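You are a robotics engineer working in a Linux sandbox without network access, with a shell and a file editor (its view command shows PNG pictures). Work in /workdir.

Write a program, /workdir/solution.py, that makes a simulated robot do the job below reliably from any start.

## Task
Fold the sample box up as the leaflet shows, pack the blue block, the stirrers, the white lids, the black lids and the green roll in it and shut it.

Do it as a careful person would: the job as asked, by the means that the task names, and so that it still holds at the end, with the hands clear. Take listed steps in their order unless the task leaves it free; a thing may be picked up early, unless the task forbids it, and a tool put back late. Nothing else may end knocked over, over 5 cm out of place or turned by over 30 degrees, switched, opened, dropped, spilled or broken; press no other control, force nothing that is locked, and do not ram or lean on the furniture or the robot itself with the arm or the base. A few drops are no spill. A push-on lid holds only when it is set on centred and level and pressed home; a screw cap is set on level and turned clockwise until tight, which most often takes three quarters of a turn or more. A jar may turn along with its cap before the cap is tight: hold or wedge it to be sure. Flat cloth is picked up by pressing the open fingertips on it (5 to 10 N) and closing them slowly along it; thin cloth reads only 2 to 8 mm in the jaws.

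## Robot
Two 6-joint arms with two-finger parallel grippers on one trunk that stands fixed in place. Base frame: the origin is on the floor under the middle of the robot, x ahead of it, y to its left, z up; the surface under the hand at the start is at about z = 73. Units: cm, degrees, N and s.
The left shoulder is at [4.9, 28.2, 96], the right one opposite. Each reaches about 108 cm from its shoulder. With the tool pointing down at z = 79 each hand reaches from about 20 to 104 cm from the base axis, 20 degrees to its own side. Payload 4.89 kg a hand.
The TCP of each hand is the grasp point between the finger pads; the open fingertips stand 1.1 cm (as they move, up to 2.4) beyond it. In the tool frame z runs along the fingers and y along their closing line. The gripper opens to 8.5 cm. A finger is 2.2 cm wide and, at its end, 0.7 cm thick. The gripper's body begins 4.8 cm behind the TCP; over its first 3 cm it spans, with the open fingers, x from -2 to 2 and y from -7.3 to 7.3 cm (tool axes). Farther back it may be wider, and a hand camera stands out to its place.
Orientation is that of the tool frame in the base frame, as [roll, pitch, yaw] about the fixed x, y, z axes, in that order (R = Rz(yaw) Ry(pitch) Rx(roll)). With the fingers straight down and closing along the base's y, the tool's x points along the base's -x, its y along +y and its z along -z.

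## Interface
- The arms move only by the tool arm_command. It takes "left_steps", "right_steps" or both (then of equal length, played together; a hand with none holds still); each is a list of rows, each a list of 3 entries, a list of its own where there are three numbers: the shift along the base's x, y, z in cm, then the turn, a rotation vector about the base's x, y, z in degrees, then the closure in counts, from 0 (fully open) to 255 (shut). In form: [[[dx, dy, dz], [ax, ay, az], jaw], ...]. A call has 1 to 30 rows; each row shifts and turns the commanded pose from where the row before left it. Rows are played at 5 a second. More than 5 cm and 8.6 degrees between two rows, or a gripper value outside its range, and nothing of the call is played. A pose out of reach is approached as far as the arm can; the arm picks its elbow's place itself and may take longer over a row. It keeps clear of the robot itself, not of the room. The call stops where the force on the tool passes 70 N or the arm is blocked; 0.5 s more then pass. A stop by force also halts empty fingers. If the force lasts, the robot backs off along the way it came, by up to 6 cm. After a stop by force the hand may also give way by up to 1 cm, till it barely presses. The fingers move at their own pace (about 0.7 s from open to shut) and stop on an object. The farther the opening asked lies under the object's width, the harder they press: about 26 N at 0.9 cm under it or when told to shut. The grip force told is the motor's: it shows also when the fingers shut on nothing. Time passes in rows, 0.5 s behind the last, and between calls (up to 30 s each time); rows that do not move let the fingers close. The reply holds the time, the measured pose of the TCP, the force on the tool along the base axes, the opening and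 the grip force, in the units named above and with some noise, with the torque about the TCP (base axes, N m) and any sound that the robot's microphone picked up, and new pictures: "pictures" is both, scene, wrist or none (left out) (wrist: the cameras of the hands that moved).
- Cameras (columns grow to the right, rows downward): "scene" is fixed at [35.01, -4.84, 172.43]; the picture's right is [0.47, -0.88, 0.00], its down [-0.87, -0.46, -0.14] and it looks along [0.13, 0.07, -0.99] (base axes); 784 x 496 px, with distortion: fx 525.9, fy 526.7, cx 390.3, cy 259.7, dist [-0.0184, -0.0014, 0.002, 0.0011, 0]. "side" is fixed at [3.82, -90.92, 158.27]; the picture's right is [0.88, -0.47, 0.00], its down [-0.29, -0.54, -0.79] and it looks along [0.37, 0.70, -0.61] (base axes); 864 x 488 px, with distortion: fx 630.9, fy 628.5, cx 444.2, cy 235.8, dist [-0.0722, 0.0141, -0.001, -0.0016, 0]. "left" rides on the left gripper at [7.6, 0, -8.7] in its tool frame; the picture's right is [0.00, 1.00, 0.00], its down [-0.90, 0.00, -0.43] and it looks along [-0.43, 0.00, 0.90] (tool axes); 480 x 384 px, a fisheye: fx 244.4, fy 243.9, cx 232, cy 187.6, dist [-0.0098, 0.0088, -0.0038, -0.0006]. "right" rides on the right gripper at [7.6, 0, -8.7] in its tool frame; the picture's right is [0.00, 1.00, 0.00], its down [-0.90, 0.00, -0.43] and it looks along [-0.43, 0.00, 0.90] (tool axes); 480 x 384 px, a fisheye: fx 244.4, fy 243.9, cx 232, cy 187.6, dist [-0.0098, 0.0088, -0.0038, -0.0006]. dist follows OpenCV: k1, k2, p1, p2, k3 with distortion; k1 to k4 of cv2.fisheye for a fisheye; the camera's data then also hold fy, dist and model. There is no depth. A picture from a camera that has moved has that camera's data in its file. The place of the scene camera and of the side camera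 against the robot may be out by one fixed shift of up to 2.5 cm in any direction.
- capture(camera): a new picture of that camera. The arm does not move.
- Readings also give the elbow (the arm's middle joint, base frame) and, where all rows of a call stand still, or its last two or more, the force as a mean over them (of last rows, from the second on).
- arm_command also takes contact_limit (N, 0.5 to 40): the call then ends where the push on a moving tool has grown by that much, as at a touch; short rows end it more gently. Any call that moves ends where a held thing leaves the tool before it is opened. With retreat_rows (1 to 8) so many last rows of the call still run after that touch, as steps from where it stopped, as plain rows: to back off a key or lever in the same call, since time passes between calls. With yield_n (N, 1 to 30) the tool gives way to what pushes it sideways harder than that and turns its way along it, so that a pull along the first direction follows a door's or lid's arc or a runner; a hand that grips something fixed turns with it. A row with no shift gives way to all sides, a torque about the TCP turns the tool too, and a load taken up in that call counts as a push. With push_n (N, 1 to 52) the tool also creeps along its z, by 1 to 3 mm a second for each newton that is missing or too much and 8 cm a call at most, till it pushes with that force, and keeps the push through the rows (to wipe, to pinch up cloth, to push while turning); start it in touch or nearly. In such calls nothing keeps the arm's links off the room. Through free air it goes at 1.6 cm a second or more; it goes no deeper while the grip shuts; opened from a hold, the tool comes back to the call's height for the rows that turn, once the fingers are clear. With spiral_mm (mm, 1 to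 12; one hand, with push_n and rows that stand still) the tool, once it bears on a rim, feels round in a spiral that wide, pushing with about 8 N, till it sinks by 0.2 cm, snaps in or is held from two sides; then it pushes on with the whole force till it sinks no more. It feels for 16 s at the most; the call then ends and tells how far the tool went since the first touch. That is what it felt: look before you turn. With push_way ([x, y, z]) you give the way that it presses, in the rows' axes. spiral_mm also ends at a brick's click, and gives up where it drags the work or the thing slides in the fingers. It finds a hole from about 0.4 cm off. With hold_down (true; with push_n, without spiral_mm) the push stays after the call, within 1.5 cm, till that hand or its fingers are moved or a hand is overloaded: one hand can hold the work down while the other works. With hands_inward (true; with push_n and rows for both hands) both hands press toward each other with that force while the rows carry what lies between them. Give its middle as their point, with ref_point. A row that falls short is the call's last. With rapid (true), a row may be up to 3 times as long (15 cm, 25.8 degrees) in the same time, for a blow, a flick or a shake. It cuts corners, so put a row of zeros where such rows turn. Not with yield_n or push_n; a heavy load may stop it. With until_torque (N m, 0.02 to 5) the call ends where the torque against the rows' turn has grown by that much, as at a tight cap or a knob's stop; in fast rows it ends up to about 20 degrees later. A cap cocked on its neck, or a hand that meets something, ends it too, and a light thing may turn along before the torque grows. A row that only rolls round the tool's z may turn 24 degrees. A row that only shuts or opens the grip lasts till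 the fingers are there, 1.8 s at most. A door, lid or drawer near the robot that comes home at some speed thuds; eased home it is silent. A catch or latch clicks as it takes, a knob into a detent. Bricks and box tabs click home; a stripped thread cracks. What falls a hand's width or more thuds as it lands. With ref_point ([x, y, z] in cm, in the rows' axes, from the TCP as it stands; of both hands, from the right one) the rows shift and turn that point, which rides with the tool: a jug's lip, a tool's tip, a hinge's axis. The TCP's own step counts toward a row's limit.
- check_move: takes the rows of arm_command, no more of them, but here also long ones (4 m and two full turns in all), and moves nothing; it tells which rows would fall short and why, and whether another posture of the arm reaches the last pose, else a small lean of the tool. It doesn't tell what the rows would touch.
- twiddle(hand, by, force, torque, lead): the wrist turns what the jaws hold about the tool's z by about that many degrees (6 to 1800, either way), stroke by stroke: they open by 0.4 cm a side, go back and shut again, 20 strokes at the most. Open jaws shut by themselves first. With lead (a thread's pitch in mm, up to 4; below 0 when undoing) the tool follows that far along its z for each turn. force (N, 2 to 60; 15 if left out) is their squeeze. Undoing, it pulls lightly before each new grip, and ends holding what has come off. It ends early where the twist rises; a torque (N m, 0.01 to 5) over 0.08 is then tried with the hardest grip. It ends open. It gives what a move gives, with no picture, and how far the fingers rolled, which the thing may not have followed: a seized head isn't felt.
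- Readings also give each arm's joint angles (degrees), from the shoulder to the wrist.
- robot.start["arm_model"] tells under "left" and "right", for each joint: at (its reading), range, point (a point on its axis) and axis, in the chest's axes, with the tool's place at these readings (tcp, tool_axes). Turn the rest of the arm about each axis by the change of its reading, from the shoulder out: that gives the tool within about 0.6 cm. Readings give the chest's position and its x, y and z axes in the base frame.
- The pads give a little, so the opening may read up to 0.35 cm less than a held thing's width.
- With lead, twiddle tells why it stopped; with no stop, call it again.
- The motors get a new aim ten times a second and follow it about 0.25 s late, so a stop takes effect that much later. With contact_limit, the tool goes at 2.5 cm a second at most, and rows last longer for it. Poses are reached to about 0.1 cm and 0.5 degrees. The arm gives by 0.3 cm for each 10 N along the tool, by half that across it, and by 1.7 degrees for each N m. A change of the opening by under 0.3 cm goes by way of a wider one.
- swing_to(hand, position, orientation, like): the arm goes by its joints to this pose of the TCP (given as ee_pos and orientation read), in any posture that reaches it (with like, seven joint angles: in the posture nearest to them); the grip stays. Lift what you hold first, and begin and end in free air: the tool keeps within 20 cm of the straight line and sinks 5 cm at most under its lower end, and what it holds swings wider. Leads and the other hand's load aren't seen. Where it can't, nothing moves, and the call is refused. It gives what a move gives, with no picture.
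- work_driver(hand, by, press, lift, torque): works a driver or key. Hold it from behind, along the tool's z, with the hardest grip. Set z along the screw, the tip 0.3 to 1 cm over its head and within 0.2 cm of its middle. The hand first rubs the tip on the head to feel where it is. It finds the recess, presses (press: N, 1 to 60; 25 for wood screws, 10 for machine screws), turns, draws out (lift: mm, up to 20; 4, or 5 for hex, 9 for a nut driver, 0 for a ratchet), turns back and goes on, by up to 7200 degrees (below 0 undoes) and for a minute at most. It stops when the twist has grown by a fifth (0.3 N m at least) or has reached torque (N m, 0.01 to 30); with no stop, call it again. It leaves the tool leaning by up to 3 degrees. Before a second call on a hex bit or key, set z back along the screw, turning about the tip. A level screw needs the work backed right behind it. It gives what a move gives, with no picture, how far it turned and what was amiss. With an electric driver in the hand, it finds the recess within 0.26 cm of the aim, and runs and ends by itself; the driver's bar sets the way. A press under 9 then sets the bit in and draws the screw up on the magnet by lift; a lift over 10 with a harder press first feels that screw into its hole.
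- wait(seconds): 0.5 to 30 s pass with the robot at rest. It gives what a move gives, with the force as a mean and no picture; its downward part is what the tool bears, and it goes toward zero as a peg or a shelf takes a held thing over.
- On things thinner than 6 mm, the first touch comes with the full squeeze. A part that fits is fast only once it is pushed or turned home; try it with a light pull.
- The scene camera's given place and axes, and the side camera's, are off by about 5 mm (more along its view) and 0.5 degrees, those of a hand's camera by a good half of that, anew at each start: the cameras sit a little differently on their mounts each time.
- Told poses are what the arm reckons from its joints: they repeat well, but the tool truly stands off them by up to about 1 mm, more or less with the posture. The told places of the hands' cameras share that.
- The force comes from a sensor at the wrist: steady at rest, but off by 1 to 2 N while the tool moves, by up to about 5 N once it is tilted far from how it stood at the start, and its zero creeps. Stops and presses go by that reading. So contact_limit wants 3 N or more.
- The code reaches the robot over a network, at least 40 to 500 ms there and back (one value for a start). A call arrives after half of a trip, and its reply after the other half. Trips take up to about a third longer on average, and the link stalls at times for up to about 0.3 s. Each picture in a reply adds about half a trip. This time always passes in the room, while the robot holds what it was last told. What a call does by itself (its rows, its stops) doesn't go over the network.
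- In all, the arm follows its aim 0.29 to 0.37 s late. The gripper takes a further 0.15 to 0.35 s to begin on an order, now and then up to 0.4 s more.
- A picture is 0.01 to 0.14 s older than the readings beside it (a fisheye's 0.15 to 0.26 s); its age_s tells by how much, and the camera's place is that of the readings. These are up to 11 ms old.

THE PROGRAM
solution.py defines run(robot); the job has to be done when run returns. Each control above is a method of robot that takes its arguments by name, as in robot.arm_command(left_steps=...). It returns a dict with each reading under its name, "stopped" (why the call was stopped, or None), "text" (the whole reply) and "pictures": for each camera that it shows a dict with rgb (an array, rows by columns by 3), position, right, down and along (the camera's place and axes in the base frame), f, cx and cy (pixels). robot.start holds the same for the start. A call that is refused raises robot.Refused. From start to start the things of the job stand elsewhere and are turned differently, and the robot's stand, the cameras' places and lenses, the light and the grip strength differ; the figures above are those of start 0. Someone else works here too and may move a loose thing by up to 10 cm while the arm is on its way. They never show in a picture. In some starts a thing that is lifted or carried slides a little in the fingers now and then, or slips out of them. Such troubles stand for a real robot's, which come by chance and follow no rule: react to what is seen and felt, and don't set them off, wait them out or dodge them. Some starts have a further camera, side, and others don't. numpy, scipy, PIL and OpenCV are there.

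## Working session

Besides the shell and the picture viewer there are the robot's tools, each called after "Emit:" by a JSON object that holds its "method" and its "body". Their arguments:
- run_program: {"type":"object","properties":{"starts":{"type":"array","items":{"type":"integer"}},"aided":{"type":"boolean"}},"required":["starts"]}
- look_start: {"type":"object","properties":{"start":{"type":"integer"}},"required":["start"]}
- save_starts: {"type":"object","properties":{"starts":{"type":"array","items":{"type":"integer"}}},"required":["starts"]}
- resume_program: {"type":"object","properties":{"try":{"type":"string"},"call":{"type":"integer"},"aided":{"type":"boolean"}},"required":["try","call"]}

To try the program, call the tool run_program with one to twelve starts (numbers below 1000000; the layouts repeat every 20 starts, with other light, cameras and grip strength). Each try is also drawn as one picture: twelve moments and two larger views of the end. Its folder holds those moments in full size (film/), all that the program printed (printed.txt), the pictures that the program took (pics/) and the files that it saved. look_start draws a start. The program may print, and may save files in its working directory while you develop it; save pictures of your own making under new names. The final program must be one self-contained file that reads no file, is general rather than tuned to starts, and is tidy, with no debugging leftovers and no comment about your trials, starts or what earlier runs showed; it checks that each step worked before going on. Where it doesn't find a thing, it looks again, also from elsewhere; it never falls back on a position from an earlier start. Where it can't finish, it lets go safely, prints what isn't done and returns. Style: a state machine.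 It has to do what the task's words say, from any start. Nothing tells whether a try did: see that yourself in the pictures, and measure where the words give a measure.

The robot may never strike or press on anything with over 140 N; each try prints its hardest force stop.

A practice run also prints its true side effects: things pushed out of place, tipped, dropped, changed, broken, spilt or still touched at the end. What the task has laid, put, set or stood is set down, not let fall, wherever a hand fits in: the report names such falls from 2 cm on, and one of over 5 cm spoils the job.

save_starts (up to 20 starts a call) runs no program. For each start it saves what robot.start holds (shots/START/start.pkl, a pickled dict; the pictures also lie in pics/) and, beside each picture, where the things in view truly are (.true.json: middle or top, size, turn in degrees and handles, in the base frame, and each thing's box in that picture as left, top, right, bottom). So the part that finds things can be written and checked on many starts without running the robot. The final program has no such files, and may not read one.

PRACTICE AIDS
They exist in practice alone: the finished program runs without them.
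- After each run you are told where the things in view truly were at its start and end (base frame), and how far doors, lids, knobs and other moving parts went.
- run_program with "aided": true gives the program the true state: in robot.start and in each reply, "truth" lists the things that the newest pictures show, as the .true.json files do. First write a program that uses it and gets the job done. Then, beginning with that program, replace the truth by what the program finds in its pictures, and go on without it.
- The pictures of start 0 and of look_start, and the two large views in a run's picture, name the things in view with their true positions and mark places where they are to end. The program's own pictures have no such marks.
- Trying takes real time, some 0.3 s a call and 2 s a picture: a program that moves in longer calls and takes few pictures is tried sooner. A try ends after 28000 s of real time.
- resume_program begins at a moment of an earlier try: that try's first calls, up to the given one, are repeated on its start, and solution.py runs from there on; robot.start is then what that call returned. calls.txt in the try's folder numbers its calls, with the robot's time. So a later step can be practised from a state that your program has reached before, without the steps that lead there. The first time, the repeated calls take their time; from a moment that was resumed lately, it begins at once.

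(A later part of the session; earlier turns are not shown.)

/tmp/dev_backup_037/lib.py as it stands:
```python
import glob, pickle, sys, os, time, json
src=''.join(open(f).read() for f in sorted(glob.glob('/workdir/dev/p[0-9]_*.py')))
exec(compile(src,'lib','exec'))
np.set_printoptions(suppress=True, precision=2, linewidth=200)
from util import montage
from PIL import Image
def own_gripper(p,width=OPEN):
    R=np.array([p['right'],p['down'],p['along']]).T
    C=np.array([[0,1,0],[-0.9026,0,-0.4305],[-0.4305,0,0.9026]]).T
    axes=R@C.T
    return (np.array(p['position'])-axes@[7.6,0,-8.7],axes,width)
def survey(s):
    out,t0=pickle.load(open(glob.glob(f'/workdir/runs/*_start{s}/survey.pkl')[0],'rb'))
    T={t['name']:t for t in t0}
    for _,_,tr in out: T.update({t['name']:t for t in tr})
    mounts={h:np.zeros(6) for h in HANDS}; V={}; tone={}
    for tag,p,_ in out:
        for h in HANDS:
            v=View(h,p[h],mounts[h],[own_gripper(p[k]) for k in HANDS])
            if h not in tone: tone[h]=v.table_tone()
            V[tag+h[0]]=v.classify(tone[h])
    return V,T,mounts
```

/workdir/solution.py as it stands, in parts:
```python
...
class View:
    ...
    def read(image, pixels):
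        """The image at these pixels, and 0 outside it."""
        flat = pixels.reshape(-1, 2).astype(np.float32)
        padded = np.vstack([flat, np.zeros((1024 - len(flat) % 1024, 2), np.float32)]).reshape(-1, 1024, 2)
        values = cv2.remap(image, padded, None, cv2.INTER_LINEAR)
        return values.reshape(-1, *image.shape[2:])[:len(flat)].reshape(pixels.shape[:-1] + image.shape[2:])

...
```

```bash
cd /workdir && cat dev/p6_rig.py dev/p7_fold.py
```

```text
WORK_AREA = (50.0, 0.0, 0.0)
TRAY_VIEW, LID_VIEW, SIDE_VIEW = (5, 7.5, 0), (20, 7.5, 0), (0, 10, 25)  # the hands look from this u, v and lean
SURE_SHARE = 0.5  # so much of the box's outline has to be seen


class Scene:
    """What the hand cameras have shown: the box's pose and creases, and the items' poses."""

    def __init__(self, arms):
        self.arms = arms
        self.mounts = {hand: np.zeros(6) for hand in HANDS}
        self.table_tones = {}
        self.views, self.wide_views = [], []
        self.pose, self.level, self.angles = None, TABLE_Z, {}
        self.items = packing_list()

    @property
    def box(self):
        return Frame(*self.pose[:2], self.level, self.pose[2])

    def take(self, hands=HANDS):
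        grippers = [(*self.arms.pose(hand), self.arms.opening(hand)) for hand in HANDS]
        self.views = []
        for hand in hands:
            view = View(hand, self.arms.capture(hand), self.mounts[hand], grippers)
            if hand not in self.table_tones:
                self.table_tones[hand] = view.table_tone()
            self.views.append(view.classify(self.table_tones[hand]))

    def find_box(self, shapes):
        """Searches for the box in each of its possible shapes; returns whether it was found."""
        where = (WORK_AREA, 24, 180) if self.pose is None else (self.pose, 12, 40)
        fits = [fit_box(self.views, angles, search_box(self.views, angles, *where), LOOSE) for angles in shapes]
        fit = max(fits, key=lambda one: one.share)
        if fit.share >= SURE_SHARE:
            self.pose = fit.pose
        return fit.share >= SURE_SHARE

    def best_fit(self, shapes):
        return max((fit_box(self.views, angles, self.pose, TIGHT) for angles in shapes), key=lambda fit: fit.share)

    def follow_box(self, shapes):
        """Updates the box's pose from the newest views; returns how far it has moved."""
        before, fit = self.pose, self.best_fit(shapes)
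        if fit.share >= SURE_SHARE:
            self.pose = fit.pose
        elif not self.find_box(shapes):
            raise Failed("the box is out of sight")
        return np.linalg.norm((self.pose - before) * [1, 1, 0.2])

    def read_creases(self, angles, names):
        """Takes over the angles, with the named creases as near to them as the views allow."""
        for name in names:
            angles = {**angles, name: np.clip(angles.get(name, 0), *crease_range(self.views, angles, self.pose, name))}
        fitted = self.best_fit([angles]).angles
        self.angles = {**angles, **{name: fitted[name] for name in names}}

    def level_at(self, place):
        u, v, _ = self.box.to_local([*place[:2], 0])
        return CARD if abs(u) < END_U and abs(v) < SIDE_V else 0.0

    def others(self, item):
        return [other for other in self.items if other is not item and other.pose is not None]

    def spot(self, item, around, shift):
        """Looks for an item round a place and takes over its pose; returns whether it was seen."""
        taken = [other.pose[:2] for other in self.others(item) if other.width == item.width]
        found = [(*search_item(view, item, around, shift, self.level_at(around), taken), view) for view in self.views]
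        pose, match, view = max(found, key=lambda one: one[1] - 0.005 * np.linalg.norm(one[2].position[:2] - one[0][:2]))
        seen = match >= item.sure - (0.15 if shift < 4 else 0.0)
        if seen:
            item.pose = fit_item(view, item, pose, self.level_at(pose))
        return seen

    def follow_item(self, item, shift=12):
        if item.pose is not None and (self.spot(item, item.pose, 1.8) or self.spot(item, item.pose, shift)):
            return True
        return item.pose is None and self.spot(item, WORK_AREA, 42)

    def spot_inside(self, item):
        there = item.pose is not None and self.level_at(item.pose) and self.spot(item, item.pose, 1.8)
        return there or self.spot(item, self.pose, 8)

    def local_outline(self, item, margin=0.0):
        """The u and v of points round the item."""
        return self.box.to_local(placed(item.outline(margin)[0], item.pose)).T[:2]

    def bare(self, points, views):
        """Whether one of the views shows nothing but table or card at each of the points."""
        return np.max([view.vote("ground", points) for view in views], 0) > 0.2

    def obstacles(self, item):
        """Points on the box's raised panels and on the other items."""
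        points = [placed(panel.rim[panel.rim[:, 2] > 0.8], self.pose) for panel in folded(self.angles).values()]
        points += [placed(other.outline(0.0, other.height)[0], other.pose) for other in self.others(item)]
        return np.vstack(points + [[0, 0, 0]])


class Rig:
    """Both hands, moved in the box's frame. A hand goes by its side of the box: +1 is the left, seen from the front."""

    def __init__(self, robot):
        self.arms = Arms(robot)
        self.scene = Scene(self.arms)
        self.holder = None
        self.felt_table = False

    @property
    def toward_robot(self):
        """The heading along the box that points toward the robot."""
        return 180 if cos(self.scene.pose[2]) > 0 else 0

    @property
    def front_side(self):
        """The side of the hand that is nearer to the box's front; the other one works at the lid."""
        _, y, yaw = self.scene.pose
        leftward = FRONT_U * sin(yaw) - 0.4 * y * (cos(yaw) > 0)
        return 1 if leftward * cos(yaw) > 0 else -1

    def hand(self, side):
        return "left" if side * cos(self.scene.pose[2]) > 0 else "right"

    def tip(self, side):
        return self.scene.box.to_local(self.arms.tip(self.hand(side)))

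    def felt(self, side):
        return self.arms.force(self.hand(side)) @ self.scene.box.axes

    def play(self, frame, tracks, **options):
        """Moves the named hands. Only a touch that was asked for may end the move early."""
        if self.holder in tracks:
            self.arms.unpress(self.holder)
            self.holder = None
        stopped = self.arms.move(frame, tracks, **options)
        if stopped and ("contact_limit" not in options or "left the tool" in stopped):
            raise Failed(stopped)

    def move(self, tracks, **options):
        self.play(self.scene.box, {self.hand(side): ways for side, ways in tracks.items()}, **options)

    def go(self, side, *ways, **options):
        self.move({side: list(ways)}, **options)

    def press(self, side, newtons):
        self.arms.settle(self.hand(side))
        self.arms.press(self.hand(side), newtons)
        self.holder = self.hand(side)

    def above(self, hand, frame, height=HIGH, widen=0.0):
        """The waypoint straight above a hand."""
        x, y, z = frame.to_local(self.arms.tip(hand))
        width = min(OPEN, self.arms.width[hand] + widen)
        return Way([x, y, max(z, height)], frame.axes.T @ self.arms.aim[hand][1], width, 3.0)

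    def rise(self, side, height=HIGH):
        return self.above(self.hand(side), self.scene.box, height)

    def withdraw(self):
        """Loosens both grips and lifts both hands straight up."""
        table = Frame(0, 0, TABLE_Z, 0)
        for hand in HANDS:
            loose = self.above(hand, table, 0.0, widen=3.0)
            loose.rest = 4
            self.play(table, {hand: [loose, self.above(hand, table, widen=3.0)]})

    def overlook(self, x=50.0, y=19.0, look=True):
        """Takes both hands high over the work area."""
        table = Frame(0, 0, TABLE_Z, 0)
        self.play(table, {hand: [self.above(hand, table), Way([x, y * side, 34], facing(90 * side), OPEN, 4.8, rest=2)]
                          for hand, side in zip(HANDS, (1, -1))})
        if look:
            self.scene.take()
            self.scene.wide_views = self.scene.views

    def look(self, u, v, lean, heading=None):
        """Takes a picture with each hand from above its side of the box."""
        axes = {side: facing(90 * side if heading is None else heading, lean) for side in (1, -1)}
        self.move({side: [self.rise(side), Way([u, v * side, HIGH], axes[side], OPEN, 4.8, rest=2)] for side in axes})
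        self.scene.take()

    def park(self, side):
        self.go(side, self.rise(side), Way([0, 26 * side, HIGH + 3], facing(90 * side), OPEN, 4.8))

    def look_inside(self, side):
        """Takes a picture from close above the box's floor."""
        u, axes = 0.3 - 5 * cos(self.toward_robot), facing(self.toward_robot)
        self.park(-side)
        self.go(side, self.rise(side), Way([u, 0, HIGH], axes, OPEN, 4.8), Way([u, 0, 10], axes, OPEN, rest=2))
        self.scene.take([self.hand(side)])

    def confirm_box(self, side):
        """Looks with one hand whether the box still is where the other has taken hold of it."""
        self.scene.take([self.hand(side)])
        if self.scene.follow_box([self.scene.angles]) > 0.7:
            raise Failed("the box has moved")

    def pin(self, side, path, axes, newtons, worker):
        """One open hand comes down a path and presses on the box; the other goes above its work."""
        ways = [Way([u, v * side, z], axes, OPEN) for u, v, z in [(*path[0][:2], HIGH), *path]]
        self.move({side: ways[:2], -side: [worker]})
        self.go(side, *ways[2:], contact_limit=15)
        if self.tip(side)[2] > 1.6:
            raise Failed("something lies under the holding hand")
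        self.press(side, newtons)
        if not self.felt_table:
            self.scene.level += self.tip(side)[2] - 0.38
            self.felt_table = True

    def hold_floor(self, side, u, v, worker, newtons=26, axes=None):
        axes = facing(90 * side, 10) if axes is None else axes
        self.pin(side, [(u, v, 5.5), (u, v, CARD + 0.4)], axes, newtons, worker)
        self.confirm_box(-side)

    def hold_lid(self, side, worker):
        """Presses the lid flat with one finger and the floor with the other."""
        path = [(END_U + 8.3 * cos(a) - 4.6, 2.0, CARD + 0.3 + 8.3 * sin(a)) for a in (42, 28, 14, 0)]
        self.pin(side, path, facing(90 * side, 10), 45, worker)
        self.scene.angles = {**self.scene.angles, "back wall": 2, "lid": 0}
        self.confirm_box(-side)

    def hold_side(self, side, worker):
        """One hand pinches a side wall from above; the other goes above its work. Returns the pinch's waypoint."""
        def astride(z, width, step=4.0, rest=0):
            return Way([-2.5, SIDE_V * side, z], facing(self.toward_robot), width, step, rest=rest)

        self.move({side: [astride(HIGH, OPEN), astride(6.5, 3.5)], -side: [worker]})
        self.go(side, astride(3.0, 3.5), contact_limit=8)
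        if self.tip(side)[2] > 3.6:
            raise Failed("the holding hand met something")
        pinch = astride(3.0, 0, 0.8, rest=4)
        self.go(side, pinch)
        self.confirm_box(-side)
        return pinch


def bite(rig, side, corner, out, length, newtons):
    """Sets the fingertips on the table beside an edge and pushes on it; returns the reach at which they push so hard."""
    rig.go(side, corner(length + 0.7, 2.5, 4.0))
    rig.go(side, corner(length + 0.7, 0.6, 1.0), corner(length + 0.7, -0.12, 0.5, 1), contact_limit=15)
    if rig.tip(side)[2] > 0.5:
        raise Failed("something lies beside the edge")
    reach, z = length - newtons / 30, GIVE * rig.felt(side)[2] - 0.14
    for _ in range(5):
        rig.go(side, corner(reach, z, 0.5, 1))
        missing = newtons - rig.felt(side) @ out
        reach -= missing / 30
        if missing < 4 or missing < 0.3 * newtons and reach < length - newtons / 20:
            return reach
    raise Failed("the fingers found no edge to lift")


def bend_flap(rig, side, name, hinge, heading, length, angle, axes, width):
    """Lifts a flat flap by friction on its edge, gets under it and bends it far enough over for its spring-back."""
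    out = np.array([cos(heading), sin(heading), 0])

    def corner(reach, z, step=1.0, rest=0):
        return Way(np.array([*hinge, z]) + reach * out, axes, width, step, -PAD_HALF * out, rest)

    if rig.scene.angles.get(name, 0) < 8:
        tight = bite(rig, side, corner, out, length, 16)
        lift = [corner((tight + a / 400) * cos(a), (tight + a / 400) * sin(a)) for a in range(8, 65, 8)]
    else:
        lift = [corner(length + 0.6, 6.0, 4.0)]
    radius = length - 1.2
    under = [corner(length + 0.6, 0.9 * length + 0.4, 2.0), corner(length + 0.6, 0.5, 2.0)]
    up = [corner(length * cos(a) + 0.1, max(0.5, length * sin(a) - 1.2)) for a in (25, 37, 49, 61, 75)]
    over = [corner(radius * cos(a) + MID * sin(a), radius * sin(a) + MID - MID * cos(a)) for a in np.linspace(90, angle, 7)]
    over[-1].rest = 5
    back = [corner(-0.7 * radius, 0.7 * radius + 0.3, 1.5), corner(0, radius + 0.3, 1.5), corner(length * 0.6, 8, 3.0)]
    rig.go(side, *lift, *under, *up, *over, *back)


def fold_side(rig, side):
    axes = facing(90 * side)
    rig.hold_floor(-side, 0.0, 2.5, Way([0, 16.2 * side, HIGH], axes, OPEN))
    bend_flap(rig, side, side_name(side) + " side", (0, side * SIDE_V), 90 * side, WALL, 168, axes, OPEN)


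def fold_wing(rig, side):
    axes = facing(90 * side)
    rig.hold_lid(-side, Way([20.8, 15 * side, HIGH], axes, OPEN))
    rig.go(side, Way([20.8, 15 * side, 9], axes, 0))
    bend_flap(rig, side, side_name(side) + " wing", (20.8, side * LID_V), 90 * side, WING, 176, axes, 0)


def fold_lid_flap(rig):
    side, axes = -rig.front_side, facing(rig.toward_robot)
    rig.hold_lid(-side, Way([29, 4.5 * side, HIGH + 2], axes, OPEN))
    rig.go(side, Way([32.3, 4.5 * side, 9], axes, 0))
    bend_flap(rig, side, "flap", (FLAP_U + 0.05, 4.5 * side), 0, FLAP + 0.05, 145, axes, 0)


def fold_ear(rig, side, end):
    """Sweeps an ear round with the inner finger, then pinches it to its side wall."""
    axes, width, z = facing(rig.toward_robot), 5.0, 2.5

    def inner(along, inward, z, step=1.4):
        point = [end * (EAR_U + along), side * (SIDE_V - inward), z]
        return Way(point, axes, width, step, [0, -side * (width + PAD_THICK) / 2, 0])

    rig.hold_floor(-side, -0.5 * end + 0.5, 2.2, inner(1.8, -4.2, HIGH, 4.0))
    sweep = [inner(3.9 * cos(a), 3.9 * sin(a), z) for a in range(-60, 121, 20)]
    gap = 2.2 if end < 0 else 1.25
    pinch = [end * (EAR_U - 3.0), side * (SIDE_V + CARD - gap / 2), z]
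    rig.go(side, inner(1.8, -4.2, 6, 4.0), inner(1.8, -4.2, z, 2.0), *sweep, Way(pinch, axes, width, 1.0),
           Way(pinch, axes, gap, rest=5))
    rig.go(side, Way(pinch, axes, width, rest=4), *sweep[:-4:-1], inner(0.7, 3.9, 8, 2.5))


def lift_wall(rig, end):
    """Lifts the front or the back wall by friction on its side edge, so that it stays off the table."""
    side = -end * rig.front_side
    holder_u, width, newtons, angle, dodge = (-1.0, 1.5, 26, 72, 0.0) if end < 0 else (2.4, 0.6, 23, 54, 0.6)
    out = np.array([0, side, 0.0])

    def edge(reach, z, step=1.0, rest=0, a=0):
        axes = facing(90 * side, dodge * max(a - 30, 0), 180)
        pad = -PAD_HALF * out + (width + PAD_THICK) / 2 * axes[:, 1] * np.sign(axes[0, 1])
        return Way([end * (END_U + 4.3 * cos(a)), side * reach, z + 4.3 * sin(a)], axes, width, step, pad, rest)

    rig.hold_floor(-side, holder_u, 1.8, Way([end * 12, 12 * side, HIGH], facing(90 * side), OPEN), newtons=50)
    rig.go(side, edge(SIDE_V + 0.7, 9, 4.0))
    tight = bite(rig, side, edge, out, SIDE_V, newtons)
    arc = [edge(tight, 0, 0.7, 3 * (a == angle), a) for a in range(9, angle + 1, 9)]
    rig.go(side, *arc, edge(SIDE_V + 1.0, 0, 1.0, a=angle), edge(SIDE_V + 6.0, 0.5, 3.0, a=angle))


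def roll_front(rig):
    """Pushes the front wall up, rolls its inner wall over the ears and presses the tabs home."""
    side, camera = rig.front_side, np.sign(rig.toward_robot - 90)

    def behind(inward, z, width=OPEN, turned=0, step=1.2, v=2.0):
        reach = PAD_HALF * sin(turned) + (width / 2 + PAD_THICK) * cos(turned)
        return Way([inward - END_U - reach, v * side, z], facing((90 + camera * turned) * side), width, step)

    def astride(inward, z, width, step=0.8, rest=0, v=1.5):
        return Way([inward - END_U, v * side, z], facing(90 * side), width, step, rest=rest)

    if rig.scene.angles.get("wall top"):
        push = [behind(-6.5, HIGH, step=4.0), behind(-6.5, 4.4, step=3.0)]
        push += [behind(5.3 * sin(a), 5.3 * cos(a) + MID) for a in range(-36, 37, 12)]
    else:
        push = [behind(-10.6, HIGH, 0, 80, 4.0), behind(-10.4, 1.4, 0, 80, 2.5)]
        push += [behind(-10.2 * cos(a) - 0.1, 10.2 * sin(a) - 2.2 + a / 100, 0, min(80, 140 - 1.8 * a), 1.5)
                 for a in range(22, 78, 11)]
        push += [behind(-2.0, 8.8, step=1.5)]
        push += [behind(0.1 + 4.3 * sin(a), 4.9 + 4.0 * cos(a) + a / 200) for a in range(0, 91, 15)]
    rig.hold_floor(-side, 3.5, 1.5, push[0], 40, facing(0, 18))
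    rig.go(side, *push[1:], behind(4.3, 3.6, step=0.7), behind(4.3, 3.3, 6.3, step=0.8, v=4.0),
           behind(4.3, 2.7, 4.0, step=0.8, v=6.2))

    # Sliding along the wall keeps the fingertip from sticking on its way down; only a low pinch has the leverage
    # to draw the tabs over the floor.
    rig.go(side, *[astride(width / 2 - 0.2, z, width, 0.5, v=v)
                   for width, z, v in ((3.5, 1.7, 4.4), (3.0, 1.05, 2.8), (2.6, 0.6, 1.5))])
    for z in (1.1, 1.5, 1.9, 2.3):
        rig.go(side, astride(0.3, z, 0, 0.3, rest=3))
        if rig.arms.opening(rig.hand(side)) < 1.2:
            break
    else:
        raise Failed("the inner wall doesn't come up to the front wall")
    rig.arms.heard = ""
    rig.go(side, astride(0.35, z - 0.5, 0, 0.3, rest=1), astride(0.35, z - 0.3, 3.7, rest=3), astride(0.35, 7, 3.7, 2.5),
           astride(0.7, 7, 0, rest=3))
    for z in (4.5, 4.3, 4.1):
        rig.go(side, astride(0.7, 5.6, 0), astride(0.7, z, 0, 0.3, rest=2))
        if "click" in rig.arms.heard:
            break


def pusher(side, u, v, z, lean=0.0, step=1.6, rest=0):
    """The shut fingers behind the lid, by the edge that faces the box's front, with the wrist leant back."""
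    return Way([u, v * side, z], rot_y(lean) @ facing(90 * side, 15), 0, step, [-PAD_THICK, 0, 0], rest)


def raise_back(rig):
    """Pushes the back wall, with the lid on it, up against the ears and lets it come back."""
    side, reach = -rig.front_side, FLAP_U + FLAP + 0.2 - END_U

    def behind(a):
        return pusher(side, END_U + reach * cos(a) + MID, 5, max(2.0, reach * sin(a) - 2.2), step=1.8)

    rig.hold_floor(-side, 0.0, 4.0, Way([24, 7 * side, HIGH + 2], facing(90 * side, 15), OPEN), axes=facing(-90 * side, 15))
    rig.go(side, pusher(side, 31.3, 5, HIGH, step=4.0), pusher(side, 31.3, 5, 2.3, step=3.0), *map(behind, range(12, 93, 8)),
           *map(behind, range(80, 31, -12)), pusher(side, 29, 5, 20, step=3.0))


def prop_lid(rig):
    """Takes a wing as a handle and swings the lid up, so that it stays off the table."""
    side, start = -rig.front_side, rig.scene.angles["back wall"]

    def handle(a, width, clear=0.0, step=1.6, rest=0):
        axes = rot_y(-a) @ facing(rig.toward_robot, 12, 0)
        point = [END_U, side * (LID_V - 0.1), MID] + rot_y(-a) @ [12.6, 0, 1.2]
        return Way(point - clear * axes[:, 2], axes, width, step, rest=rest)

    rig.hold_side(-side, handle(start, OPEN, HIGH - 2, 4.0))
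    rig.go(side, handle(start, 4.0, 4.5, 4.0))
    rig.go(side, handle(start, 4.0), contact_limit=10)
    rig.go(side, handle(start, 0, rest=5), *[handle(a, 0) for a in np.linspace(start, 58, 8)[1:]],
           *[handle(a, 0) for a in (50, 42, 34, 28)], handle(28, 3.0, rest=4), handle(28, 3.0, 6, 2.5))
    rig.withdraw()


def shut_lid(rig):
    """One hand pins the front wall and guides the flap in behind it; the other swings the lid over."""
    side, angles = -rig.front_side, rig.scene.angles
    wall, bent = angles["back wall"], angles.get("lid", 0)

    def post(z, step=4.0, u=-6.5):
        return Way([u, -6 * side, z], rot_x(15 * side) @ facing(180, 12), 0, step, [PAD_HALF, 0, 0])

    def behind(a, clear=0.0):
        steep = ramp(a, 40, 75)
        return END_U + 19.3 * cos(a) + clear, 3 - 6 * steep, max(1.2, 17.4 * sin(a) - 0.7), 30 * steep

    def on_lid(a):
        reach = 1.5 + 10.5 * ramp(a, 80, 12) ** 1.3
        return (END_U - reach * cos(a) + MID * sin(a), 6 * ramp(a, 56, 12) - 3, WALL + MID + reach * sin(a) + MID * cos(a),
                30 * ramp(a, 40, 80))

    def push(places, step=1.6, **options):
        rig.go(side, *[pusher(side, *place, step) for place in places], **options)

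    # The back wall has to be pushed upright before the lid comes down, or the wings land on the back ears.
    swing, start = [], wall + 0.75 * bent
    lower = [on_lid(a) for a in range(80, 7, -8) if a == 8 or a < 200 - wall - bent]
    if wall + bent < 100:
        swing = [behind(start, 4.5), *map(behind, np.linspace(start, 76, 9))]
        lower[:0] = [(u, -3, z, 30) for u, z in ((13.6, 9), (13.4, 1.1), (12.0, 1.1), (11.0, 1.9), (9.8, 3.0), (7.9, 3.7))]
    u, v, _, lean = (swing + lower)[0]
    rig.move({-side: [post(HIGH), post(7.5)], side: [rig.rise(side, 22), pusher(side, u, v, 22, lean, 4.0)]})
    rig.go(-side, post(5.5), contact_limit=15)
    rig.press(-side, 25)
    if abs(rig.tip(-side)[2] - 4.9) > 0.7:
        raise Failed("the guiding hand missed the front wall")
    if swing:
        push(swing)
    push(lower, contact_limit=25)
    if np.linalg.norm(rig.tip(side)[::2] - lower[-1][::2]) > 1.8:
        raise Failed("the lid met something")
    rig.go(-side, post(6.0, 1.0, -7.2), post(9, 2.0, -12))
    rig.go(side, pusher(side, *on_lid(0), 0.5), pusher(side, *on_lid(-2), 0.3, rest=4), contact_limit=25)
    push([on_lid(6)], 0.5)


def shift_for_end(rig, end):
    """How the box has to slide (u, v) before the fingers can work at one of its ends."""
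    scene, edge, lacking = rig.scene, FRONT_U if end < 0 else FLAP_U + FLAP, 0.0
    if end * cos(scene.pose[2]) < 0:
        lacking = max(0.0, 21.0 - scene.box.to_base([edge, 0, 0])[0])
    elif end:
        for gap in np.arange(3.8, 0.7, -0.2):
            line = scene.box.to_base([[edge + end * gap, v, 0] for v in np.linspace(-7, 7, 15)])
            if scene.bare(line, scene.views).mean() < 0.8:
                lacking = 5.0 - gap
    return np.array([-end * lacking, 0.0])


def slide_box(rig, shift):
    """Slides the box by one of its side walls."""
    side, scene = -rig.front_side, rig.scene
    pinch = rig.hold_side(side, Way([5, -12 * side, HIGH], facing(-90 * side), OPEN))
    scene.pose = np.array([*scene.box.to_base([*shift, 0])[:2], scene.pose[2]])
    rig.go(side, pinch)
    rig.withdraw()
```

```bash
cd /workdir && cat dev/p8_pack.py dev/p9_job.py
```

```text
GRIP_Z = 0.5  # the fingertips above the foot of a held item
CARRY_LOW = 2.6
CARRY_HIGH = 5.6
FREE_FLOOR = np.array([[-6.4, -9.0], [7.1, 9.0]])  # clear of where the flap and the wings come down
WITHIN_WALLS = np.array([[-6.8, -9.5], [7.2, 9.5]])
BOX_ZONE = (-14.0, 33.0, 14.5)  # nothing is set aside so near to the box
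Grip = namedtuple("Grip", "heading lean gap")


def clearance(points, tcp, axes, width):
    """The least distance of the points from the gripper and its camera; below 0 within them."""
    camera = np.array([[2, -2.6, -12], [10, 2.6, -6.5]])
    return min(block_distance((points - tcp) @ axes, block).min() for block in gripper_blocks(width) + [camera])


def is_inside(scene, item):
    return item.pose is not None and block_distance(scene.local_outline(item).T, FREE_FLOOR).max() < 0.3


def is_at_slot(scene, item):
    shift = scene.box.to_local([*item.pose[:2], 0])[:2] - item.slot[:2]
    turned = 0 if item.round else scene.pose[2] + item.slot[2] - item.pose[2]
    return np.linalg.norm(shift) + abs(sin(turned)) * item.length / 4 < 1.0


def free_slot(scene, item):
    """The pose near the item's slot at which it and the fingers keep clear of the walls and of what is packed."""
    def hand(spots):
        return [[x, sign * (item.width / 2 + y), 0] for x, y in spots for sign in (1, -1)]

    poses = pose_grid(item.slot, 1.2, 0.15, 18 if item.round else 6, 6)
    body = placed(item.outline()[0], poses)
    fingers = placed(hand(itertools.product((-PAD_HALF, 0, PAD_HALF), (0, 1.1))), poses)
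    knuckles = placed(hand([(-1.35, 2.65), (1.35, 2.65)]), poses)
    gaps = [-block_distance(body[..., :2], FREE_FLOOR), -block_distance(knuckles[..., :2], WITHIN_WALLS)]
    points = scene.box.to_base(np.hstack([body, fingers]))
    gaps += [other.distance_from(points) for other in scene.others(item)]
    room = np.minimum(np.hstack(gaps).min(1), 0.5)
    return poses[np.argmax(room - 0.3 * np.linalg.norm((poses - item.slot) * [1, 1, 0.03], axis=1))]


class Carrier:
    """Takes one item up across its width and sets it down elsewhere. A hand's pose is its x, y and camera heading."""

    def __init__(self, rig, item):
        self.rig, self.scene, self.arms, self.item = rig, rig.scene, rig.arms, item
        self.side = 1 if self.scene.box.to_local([*item.pose[:2], 0])[1] > 0 else -1
        self.hand = rig.hand(self.side)
        self.lean = 0.0
        self.squeeze = item.width - 1.0

    def frame(self, pose):
        return Frame(*pose[:2], self.scene.level, pose[2])

    def way(self, foot, width, step=4.0, rest=0, back=0.0):
        """The waypoint, in the hand's own level frame, at which the item's foot is at this height."""
        return Way([-back, 0, foot + GRIP_Z], facing(0, self.lean), width, step, rest=rest)

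    def go(self, pose, *ways, **options):
        self.rig.play(self.frame(pose), {self.hand: list(ways)}, **options)

    def foot(self):
        return self.arms.tip(self.hand)[2] - self.scene.level - GRIP_Z

    def holds(self):
        return abs(self.arms.opening(self.hand) - self.item.width + 0.05) < 0.6

    def check_hold(self):
        if not self.holds():
            raise Failed(f"the hand has no hold on the {self.item.name}")

    def strain(self, pose, way):
        """How awkward a pose is for the arm."""
        frame = self.frame(pose)
        tcp, axes = frame.to_base(way.tcp), frame.axes @ way.axes
        return abs(self.arms.roll(self.hand, tcp, axes)) / 300 + 10 * abs(self.arms.eased(self.hand, tcp, axes) - axes).max()

    def rate_grips(self):
        """For each grip, the room round the fingers and its cost."""
        item, scene = self.item, self.scene
        obstacles, level = scene.obstacles(item), scene.level_at(item.pose)
        headings = range(0, 360, 15) if item.round else (item.pose[2], item.pose[2] + 180)
        rooms, costs = {}, {}
        for grip in itertools.starmap(Grip, itertools.product(headings, (0, 9, -9), (2.4, 1.5, 0.9))):
            pose, width, self.lean = (*item.pose[:2], grip.heading), item.width + grip.gap, grip.lean
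            frame, way = self.frame(pose), self.way(level, width)
            rooms[grip] = clearance(obstacles, frame.to_base(way.tcp), frame.axes @ way.axes, width)
            landing = frame.to_base([[x, sign * (width / 2 + 0.6), 1.0] for x in (-1, 0, 1) for sign in (1, -1)])
            costs[grip] = (self.strain(pose, way) + abs(grip.lean) / 15 - 0.3 * grip.gap - 4 * min(rooms[grip], 0.5)
                           - 0.5 * scene.bare(landing, scene.views).mean())
        return rooms, costs

    def choose_grip(self):
        """The best of the grips that the arm can reach: its pose and opening."""
        item, level, costs = self.item, self.scene.level_at(self.item.pose), self.rate_grips()[1]
        for grip in sorted(costs, key=costs.get)[:12]:
            pose, self.lean = np.array([*item.pose[:2], grip.heading]), grip.lean
            if self.arms.reaches(self.frame(pose), self.hand, [self.way(HIGH, OPEN), self.way(level, OPEN)]):
                return pose, item.width + grip.gap
        raise Failed(f"the hand can't reach the {item.name}")

    def approach(self):
        """Brings the camera over the item and looks at it until it stays where it was seen."""
        rig, item = self.rig, self.item
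        rig.park(-self.side)
        for _ in range(3):
            pose = self.choose_grip()[0]
            self.go(pose, rig.above(self.hand, self.frame(pose)), self.way(HIGH, OPEN, 4.8, back=4.5),
                    self.way(8.5, OPEN, rest=2, back=4.5))
            self.scene.take([self.hand])
            if not self.scene.follow_item(item):
                item.pose = None
                raise Failed(f"no sight of the {item.name}")
            if np.linalg.norm(item.pose[:2] - pose[:2]) < 2.0:
                return
        raise Failed(f"something keeps moving the {item.name}")

    def take_up(self):
        level = self.scene.level_at(self.item.pose)
        pose, width = self.choose_grip()
        self.go(pose, self.way(8.5, width, rest=1), self.way(5.0 if level else 2.5, width, 2.5))
        self.go(pose, self.way(level, width), contact_limit=8)
        if self.foot() > level + 0.4:
            raise Failed(f"the fingers met something beside the {self.item.name}")
        self.go(pose, self.way(level, self.squeeze, rest=4))
        self.check_hold()
        return pose

    def set_down(self, pose):
        """Lowers the item until it bears on what is under it, and lets go."""
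        level, width = self.scene.level_at(pose), self.item.width + 0.7
        self.go(pose, self.way(level - 0.15, self.squeeze), carrying=True, contact_limit=10)
        self.check_hold()
        foot = max(self.foot(), level)
        if foot > level + 1.0:
            raise Failed(f"something lies under the {self.item.name}")
        self.go(pose, self.way(foot, width, rest=4), self.way(2.5, width, 1.2), self.way(8, width, 3.0))
        self.item.pose = np.array(pose)

    def carry(self, path):
        """Takes the held item along a path of (pose, height) and sets it down, or else back where it came from."""
        passed = []
        try:
            for pose, height in path:
                self.go(pose, self.way(height, self.squeeze, 2.5), carrying=True)
                self.check_hold()
                passed.append((pose, height))
            self.set_down(path[-1][0])
        except Failed:
            if self.holds():
                self.rig.go(self.side, self.rig.rise(self.side, CARRY_HIGH + GRIP_Z), carrying=True)
                for pose, height in reversed(passed):
                    self.go(pose, self.way(height, self.squeeze, 2.5), carrying=True)
                self.set_down(path[0][0])
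            raise

    def put_into_slot(self):
        """Carries the item low to the box's side, lifts it over the wall and sets it in."""
        item, box = self.item, self.scene.box
        item.slot = free_slot(self.scene, item)
        origin, place = self.take_up(), box.to_base([*item.slot[:2], 0])[:2]
        target = min([(*place, box.yaw + item.slot[2] + half_turn) for half_turn in (0, 180)],
                     key=lambda pose: self.strain(pose, self.way(0, OPEN)))
        u, v, _ = box.to_local([*origin[:2], 0])
        gate = box.to_base([np.clip(u, -5, 5), 17.5 * self.side, 0])[:2]
        if abs(v) > 14:
            path = [(origin, CARRY_LOW), ((*gate, origin[2]), CARRY_LOW), ((*gate, target[2]), CARRY_LOW),
                    ((*gate, target[2]), CARRY_HIGH)]
        else:
            path = [(origin, CARRY_HIGH)]
        self.carry(path + [(target, CARRY_HIGH)])

    def put_aside(self, place):
        origin = self.take_up()
        self.carry([(origin, CARRY_LOW), ((*place, origin[2]), CARRY_LOW)])


def shift_for_item(rig, item):
    """How the box has to slide (u, v) before the fingers can get round an item that stands beside it."""
    middle = rig.scene.box.to_local([*item.pose[:2], 0])[:2]
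    away = np.clip(middle, (-END_U, -SIDE_V), (FLAP_U, SIDE_V)) - middle
    cramped = 0 < np.linalg.norm(away) < 6 and max(Carrier(rig, item).rate_grips()[0].values()) < -0.1
    return 3 * away / np.linalg.norm(away) if cramped else np.zeros(2)


def in_zones(u, v, zones):
    """Whether an outline, along the last axis, reaches into one of the zones (least u, greatest u, half width)."""
    return sum(((low < u) & (u < high) & (abs(v) < half)).any(-1) for low, high, half in zones) > 0


def free_place(scene, item, zones):
    """The nearest bare place of the table, on the item's side of the box and outside the zones, or None."""
    poses = pose_grid(item.pose, 18, 1.0, 0, 1)
    u, v, _ = np.moveaxis(scene.box.to_local(placed(item.outline(1.0)[0], poses)), -1, 0)
    points = placed(np.vstack([item.outline(margin)[0] for margin in (-1.0, 0.5, 2.0)]), poses)
    free = (item.distance_from(points) < 1.5) | scene.bare(points, scene.wide_views + scene.views)
    for other in scene.others(item):
        free &= other.distance_from(points) > 0
    free = (free.mean(-1) > 0.97) & ~in_zones(u, v, [*zones, BOX_ZONE]) & (poses[:, 0] > 28)
    free &= v.mean(-1) * scene.local_outline(item)[1].mean() > 0
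    return min(poses[free, :2], key=lambda place: np.linalg.norm(place - item.pose[:2]), default=None)


ATTEMPTS = 4
SURVEY_PLACES = ((50, 19), (40, 12), (58, 24))
LOCKED = {"left side": 90, "right side": 90, "left front ear": 90, "right front ear": 90, "wall top": 90, "inner wall": 90}

# A fold is done when its crease rests at `least` or more. `likely` are the angles to which the card springs back,
# `along` those that follow from it and `missed` those that are likely when it went wrong.
# The hands need `zones` (least u, greatest u, half width) free of items, and room beyond the box's `end`;
# they look at the fold from `view`.
Fold = namedtuple("Fold", "name action arguments crease least likely along missed zones end view",
                  defaults=({}, {}, [], 0, TRAY_VIEW))
Pack = namedtuple("Pack", "name item view", defaults=(TRAY_VIEW,))


def packing_step(item):
    return Pack(f"pack the {item.name}", item)


def leaflet_plan(items):
    plan = []
    for side, name in ((-1, "right"), (1, "left")):
        plan.append(Fold(f"fold the {name} side up", fold_side, (side,), f"{name} side", 72, {f"{name} side": 82},
                         {f"{name} front ear": -32, f"{name} back ear": -32}, zones=[(-5.6, -3.8, 17.9), (3.8, 5.6, 17.9)]))
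    for side, name in ((1, "left"), (-1, "right")):
        plan.append(Fold(f"fold the {name} front ear in", fold_ear, (side, -1), f"{name} front ear", 60,
                         {f"{name} front ear": 85}))
    plan.append(Fold("lift the front wall", lift_wall, (-1,), "front wall", 14, {"front wall": 25},
                     zones=[(-15.0, 0.0, 13.3)], end=-1))
    plan.append(Fold("roll the front wall over", roll_front, (), "front wall", 80, {"front wall": 90}, LOCKED,
                     {"front wall": 45, "wall top": 40, "inner wall": 30}, zones=[(-21.3, 0.0, 9.9)]))
    for side, name in ((-1, "right"), (1, "left")):
        plan.append(Fold(f"fold the {name} back ear in", fold_ear, (side, 1), f"{name} back ear", 60,
                         {f"{name} back ear": 91}))
    plan.append(Fold("lift the back wall", lift_wall, (1,), "back wall", 6, {"back wall": 12},
                     zones=[(8.0, 31.0, 13.6)], end=1, view=LID_VIEW))
    plan.append(Fold("raise the back wall", raise_back, (), "back wall", 24, {"back wall": 33},
                     missed={"back wall": 16, "lid": 20}, zones=[(8.0, 35.0, 9.5)], view=LID_VIEW))
    for side, name in ((-1, "right"), (1, "left")):
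        plan.append(Fold(f"fold the {name} wing up", fold_wing, (side,), f"{name} wing", 70, {f"{name} wing": 92},
                         zones=[(19.0, 22.6, 16.6)], view=LID_VIEW))
    plan.append(Fold("fold the lid's flap up", fold_lid_flap, (), "flap", 56, {"flap": 76},
                     zones=[(8.0, 35.0, 9.5)], view=LID_VIEW))
    plan += [packing_step(item) for item in items]
    plan.append(Fold("lift the lid", prop_lid, (), "back wall", 7, {"back wall": 10}, view=LID_VIEW))
    plan.append(Fold("shut the lid", shut_lid, (), "lid", 87, {"lid": 93}, {"back wall": 87, "flap": 87},
                     {"back wall": 32, "lid": 30}, view=SIDE_VIEW))
    return plan


class State(Enum):
    SURVEY = auto()
    CHOOSE = auto()
    FIND_ITEM = auto()
    CLEAR_WAY = auto()
    MAKE_ROOM = auto()
    FOLD = auto()
    CHECK_FOLD = auto()
    PACK = auto()
    CHECK_PACK = auto()
    RECOVER = auto()
    FINISH = auto()
    END = auto()


class Job:
    """The state machine: each state is the method of its name and returns the next state."""

    def __init__(self, robot):
        self.refused = robot.Refused
        self.rig = Rig(robot)
        self.scene = self.rig.scene
        self.todo = leaflet_plan(self.scene.items)
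        self.packed = []
        self.tries = Counter()
        self.unchecked = None
        self.set_in = False

    @property
    def step(self):
        return self.todo[0]

    def run(self):
        state = State.SURVEY
        while state is not State.END:
            try:
                state = getattr(self, state.name.lower())()
            except (Failed, self.refused) as trouble:
                print(f"{state.name}: {trouble}")
                state = State.END if state is State.FINISH else State.RECOVER
        for step in self.todo:
            print(f"Not done: {step.name}")
        if not self.todo:
            print("The box is folded, packed and shut.")

    def may_try(self, what, times=ATTEMPTS):
        """Counts one more try of something in the present step."""
        self.tries[self.step.name, what] += 1
        return self.tries[self.step.name, what] <= times

    def shapes(self):
        """The creases' angles as they may be now."""
        angles = self.scene.angles
        if self.unchecked is not State.CHECK_FOLD:
            return [angles]
        shapes = [{**angles, **self.step.likely, **self.step.along}, angles]
        return shapes + [{**angles, **self.step.missed}] if self.step.missed else shapes

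    def zones(self):
        return [zone for step in self.todo if isinstance(step, Fold) for zone in step.zones]

    def in_the_way(self):
        """The items that stand where the hands will fold, and for which there is another place."""
        scene, zones = self.scene, self.zones()
        return [item for item in scene.items if item.pose is not None and in_zones(*scene.local_outline(item, 0.2), zones)
                and free_place(scene, item, zones) is not None]

    def shift_needed(self):
        step = self.step
        return shift_for_item(self.rig, step.item) if isinstance(step, Pack) else shift_for_end(self.rig, step.end)

    def survey(self):
        """Finds the box from high above; the first time it also shows how the cameras sit on their mounts."""
        scene, first = self.scene, self.scene.pose is None
        for place in SURVEY_PLACES:
            self.rig.overlook(*place)
            if scene.find_box(self.shapes()):
                break
        else:
            raise Failed("the box is out of sight")
        if first:
            self.rig.look(5, 13, 0, self.rig.toward_robot)
            scene.pose = fit_box(scene.wide_views + scene.views, {}, scene.pose, LOOSE, calibrate=True).pose
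            scene.views = scene.wide_views
        for item in scene.items:
            if item not in self.packed and not scene.follow_item(item):
                item.pose = None
                scene.follow_item(item)
        return self.unchecked or State.CHOOSE

    def choose(self):
        if not self.todo:
            return State.FINISH
        state = State.PACK if isinstance(self.step, Pack) else State.FOLD
        if state is State.PACK and self.step.item.pose is None:
            state = State.FIND_ITEM
        elif self.in_the_way() and self.may_try(State.CLEAR_WAY):
            return State.CLEAR_WAY
        elif np.linalg.norm(self.shift_needed()) > 0.4 and self.may_try(State.MAKE_ROOM, 2):
            return State.MAKE_ROOM
        return state if self.may_try(state) else State.FINISH

    def find_item(self):
        """Looks for the item in the box, then from several places high above."""
        self.rig.look_inside(self.rig.front_side)
        if not self.scene.spot_inside(self.step.item):
            for place in SURVEY_PLACES:
                self.rig.overlook(*place)
                if self.scene.follow_item(self.step.item):
                    break
        return State.CHOOSE

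    def look_round(self):
        self.rig.look(*self.step.view)
        self.scene.follow_box(self.shapes())
        for item in self.scene.items:
            if item not in self.packed:
                self.scene.follow_item(item)

    def clear_way(self):
        carrier = Carrier(self.rig, self.in_the_way()[0])
        carrier.approach()
        place = free_place(self.scene, carrier.item, self.zones())
        if place is not None:
            carrier.put_aside(place)
        self.look_round()
        return State.CHOOSE

    def make_room(self):
        slide_box(self.rig, self.shift_needed())
        self.look_round()
        return State.CHOOSE

    def fold(self):
        self.unchecked = State.CHECK_FOLD
        self.step.action(self.rig, *self.step.arguments)
        return State.CHECK_FOLD

    def check_fold(self):
        scene, step = self.scene, self.step
        self.look_round()
        done, *others = self.shapes()
        self.unchecked = None
        scene.read_creases(done, step.likely)
        if scene.angles[step.crease] >= step.least:
            self.todo.pop(0)
        else:
            scene.read_creases(scene.best_fit([scene.angles, *others]).angles, step.missed or step.likely)
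            print(f"CHECK_FOLD: the {step.crease} rests at {scene.angles[step.crease]:.0f} degrees")
        return State.CHOOSE

    def pack(self):
        self.unchecked, self.set_in = State.CHECK_PACK, False
        carrier = Carrier(self.rig, self.step.item)
        carrier.approach()
        carrier.put_into_slot()
        self.set_in = True
        return State.CHECK_PACK

    def check_pack(self):
        """The newest item has to be set in at its slot, or after some tries anywhere inside; the others have to be inside."""
        scene, item = self.scene, self.step.item
        self.look_round()
        self.rig.look_inside(self.rig.front_side)
        self.unchecked = None
        inside = [one for one in (*self.packed, item) if scene.spot_inside(one) and is_inside(scene, one)]
        tried = self.tries[self.step.name, State.PACK]
        if item in inside and (tried >= ATTEMPTS - 1 or self.set_in and is_at_slot(scene, item)):
            self.packed.append(self.todo.pop(0).item)
        else:
            print(f"CHECK_PACK: no {item.name} at the right place in the box")
        self.todo[:0] = [packing_step(one) for one in self.packed if one not in inside]
        self.packed = [one for one in self.packed if one in inside]
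        return State.CHOOSE

    def recover(self):
        if not self.may_try(State.RECOVER, 2 * ATTEMPTS):
            return State.FINISH
        self.rig.withdraw()
        return State.SURVEY

    def finish(self):
        if self.todo:
            self.rig.withdraw()
        self.rig.overlook(look=False)
        return State.END


def run(robot):
    Job(robot).run()
```

```bash
cd /workdir && cp -r dev /tmp/dev_backup_041 && cat dev/p[0-9]_*.py > solution.py && awk 'length>125{print FILENAME": "FNR": "length}' solution.py; python3 -m pyflakes solution.py 2>&1 | head; cd dev && time python3 smoke.py 2>&1 | tail -20; cd .. ; python3 - <<'E'
import re,ast
src=open('/workdir/solution.py').read()
tree=ast.parse(src)
names=set()
for n in ast.walk(tree):
    if isinstance(n,(ast.FunctionDef,ast.ClassDef)): names.add(n.name)
for n in tree.body:
    if isinstance(n,ast.Assign):
        for t in n.targets:
            for x in ast.walk(t):
                if isinstance(x,ast.Name): names.add(x.id)
for n in sorted(names):
    c=len(re.findall(r'\b'+n+r'\b',src))
    if c<2: print('unused',n)
E
```

```text
solution.py: 309: 126
solution.py: 1565: 126
python3.13: No module named pyflakes
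The box is folded, packed and shut.
515.8 212 [38.63  1.12  0.72]
unused check_fold
unused check_pack
unused choose
unused clear_way
unused find_item
unused finish
unused make_room
unused recover
unused survey
real	0m2.007s
user	0m2.066s
sys	0m0.085s
```

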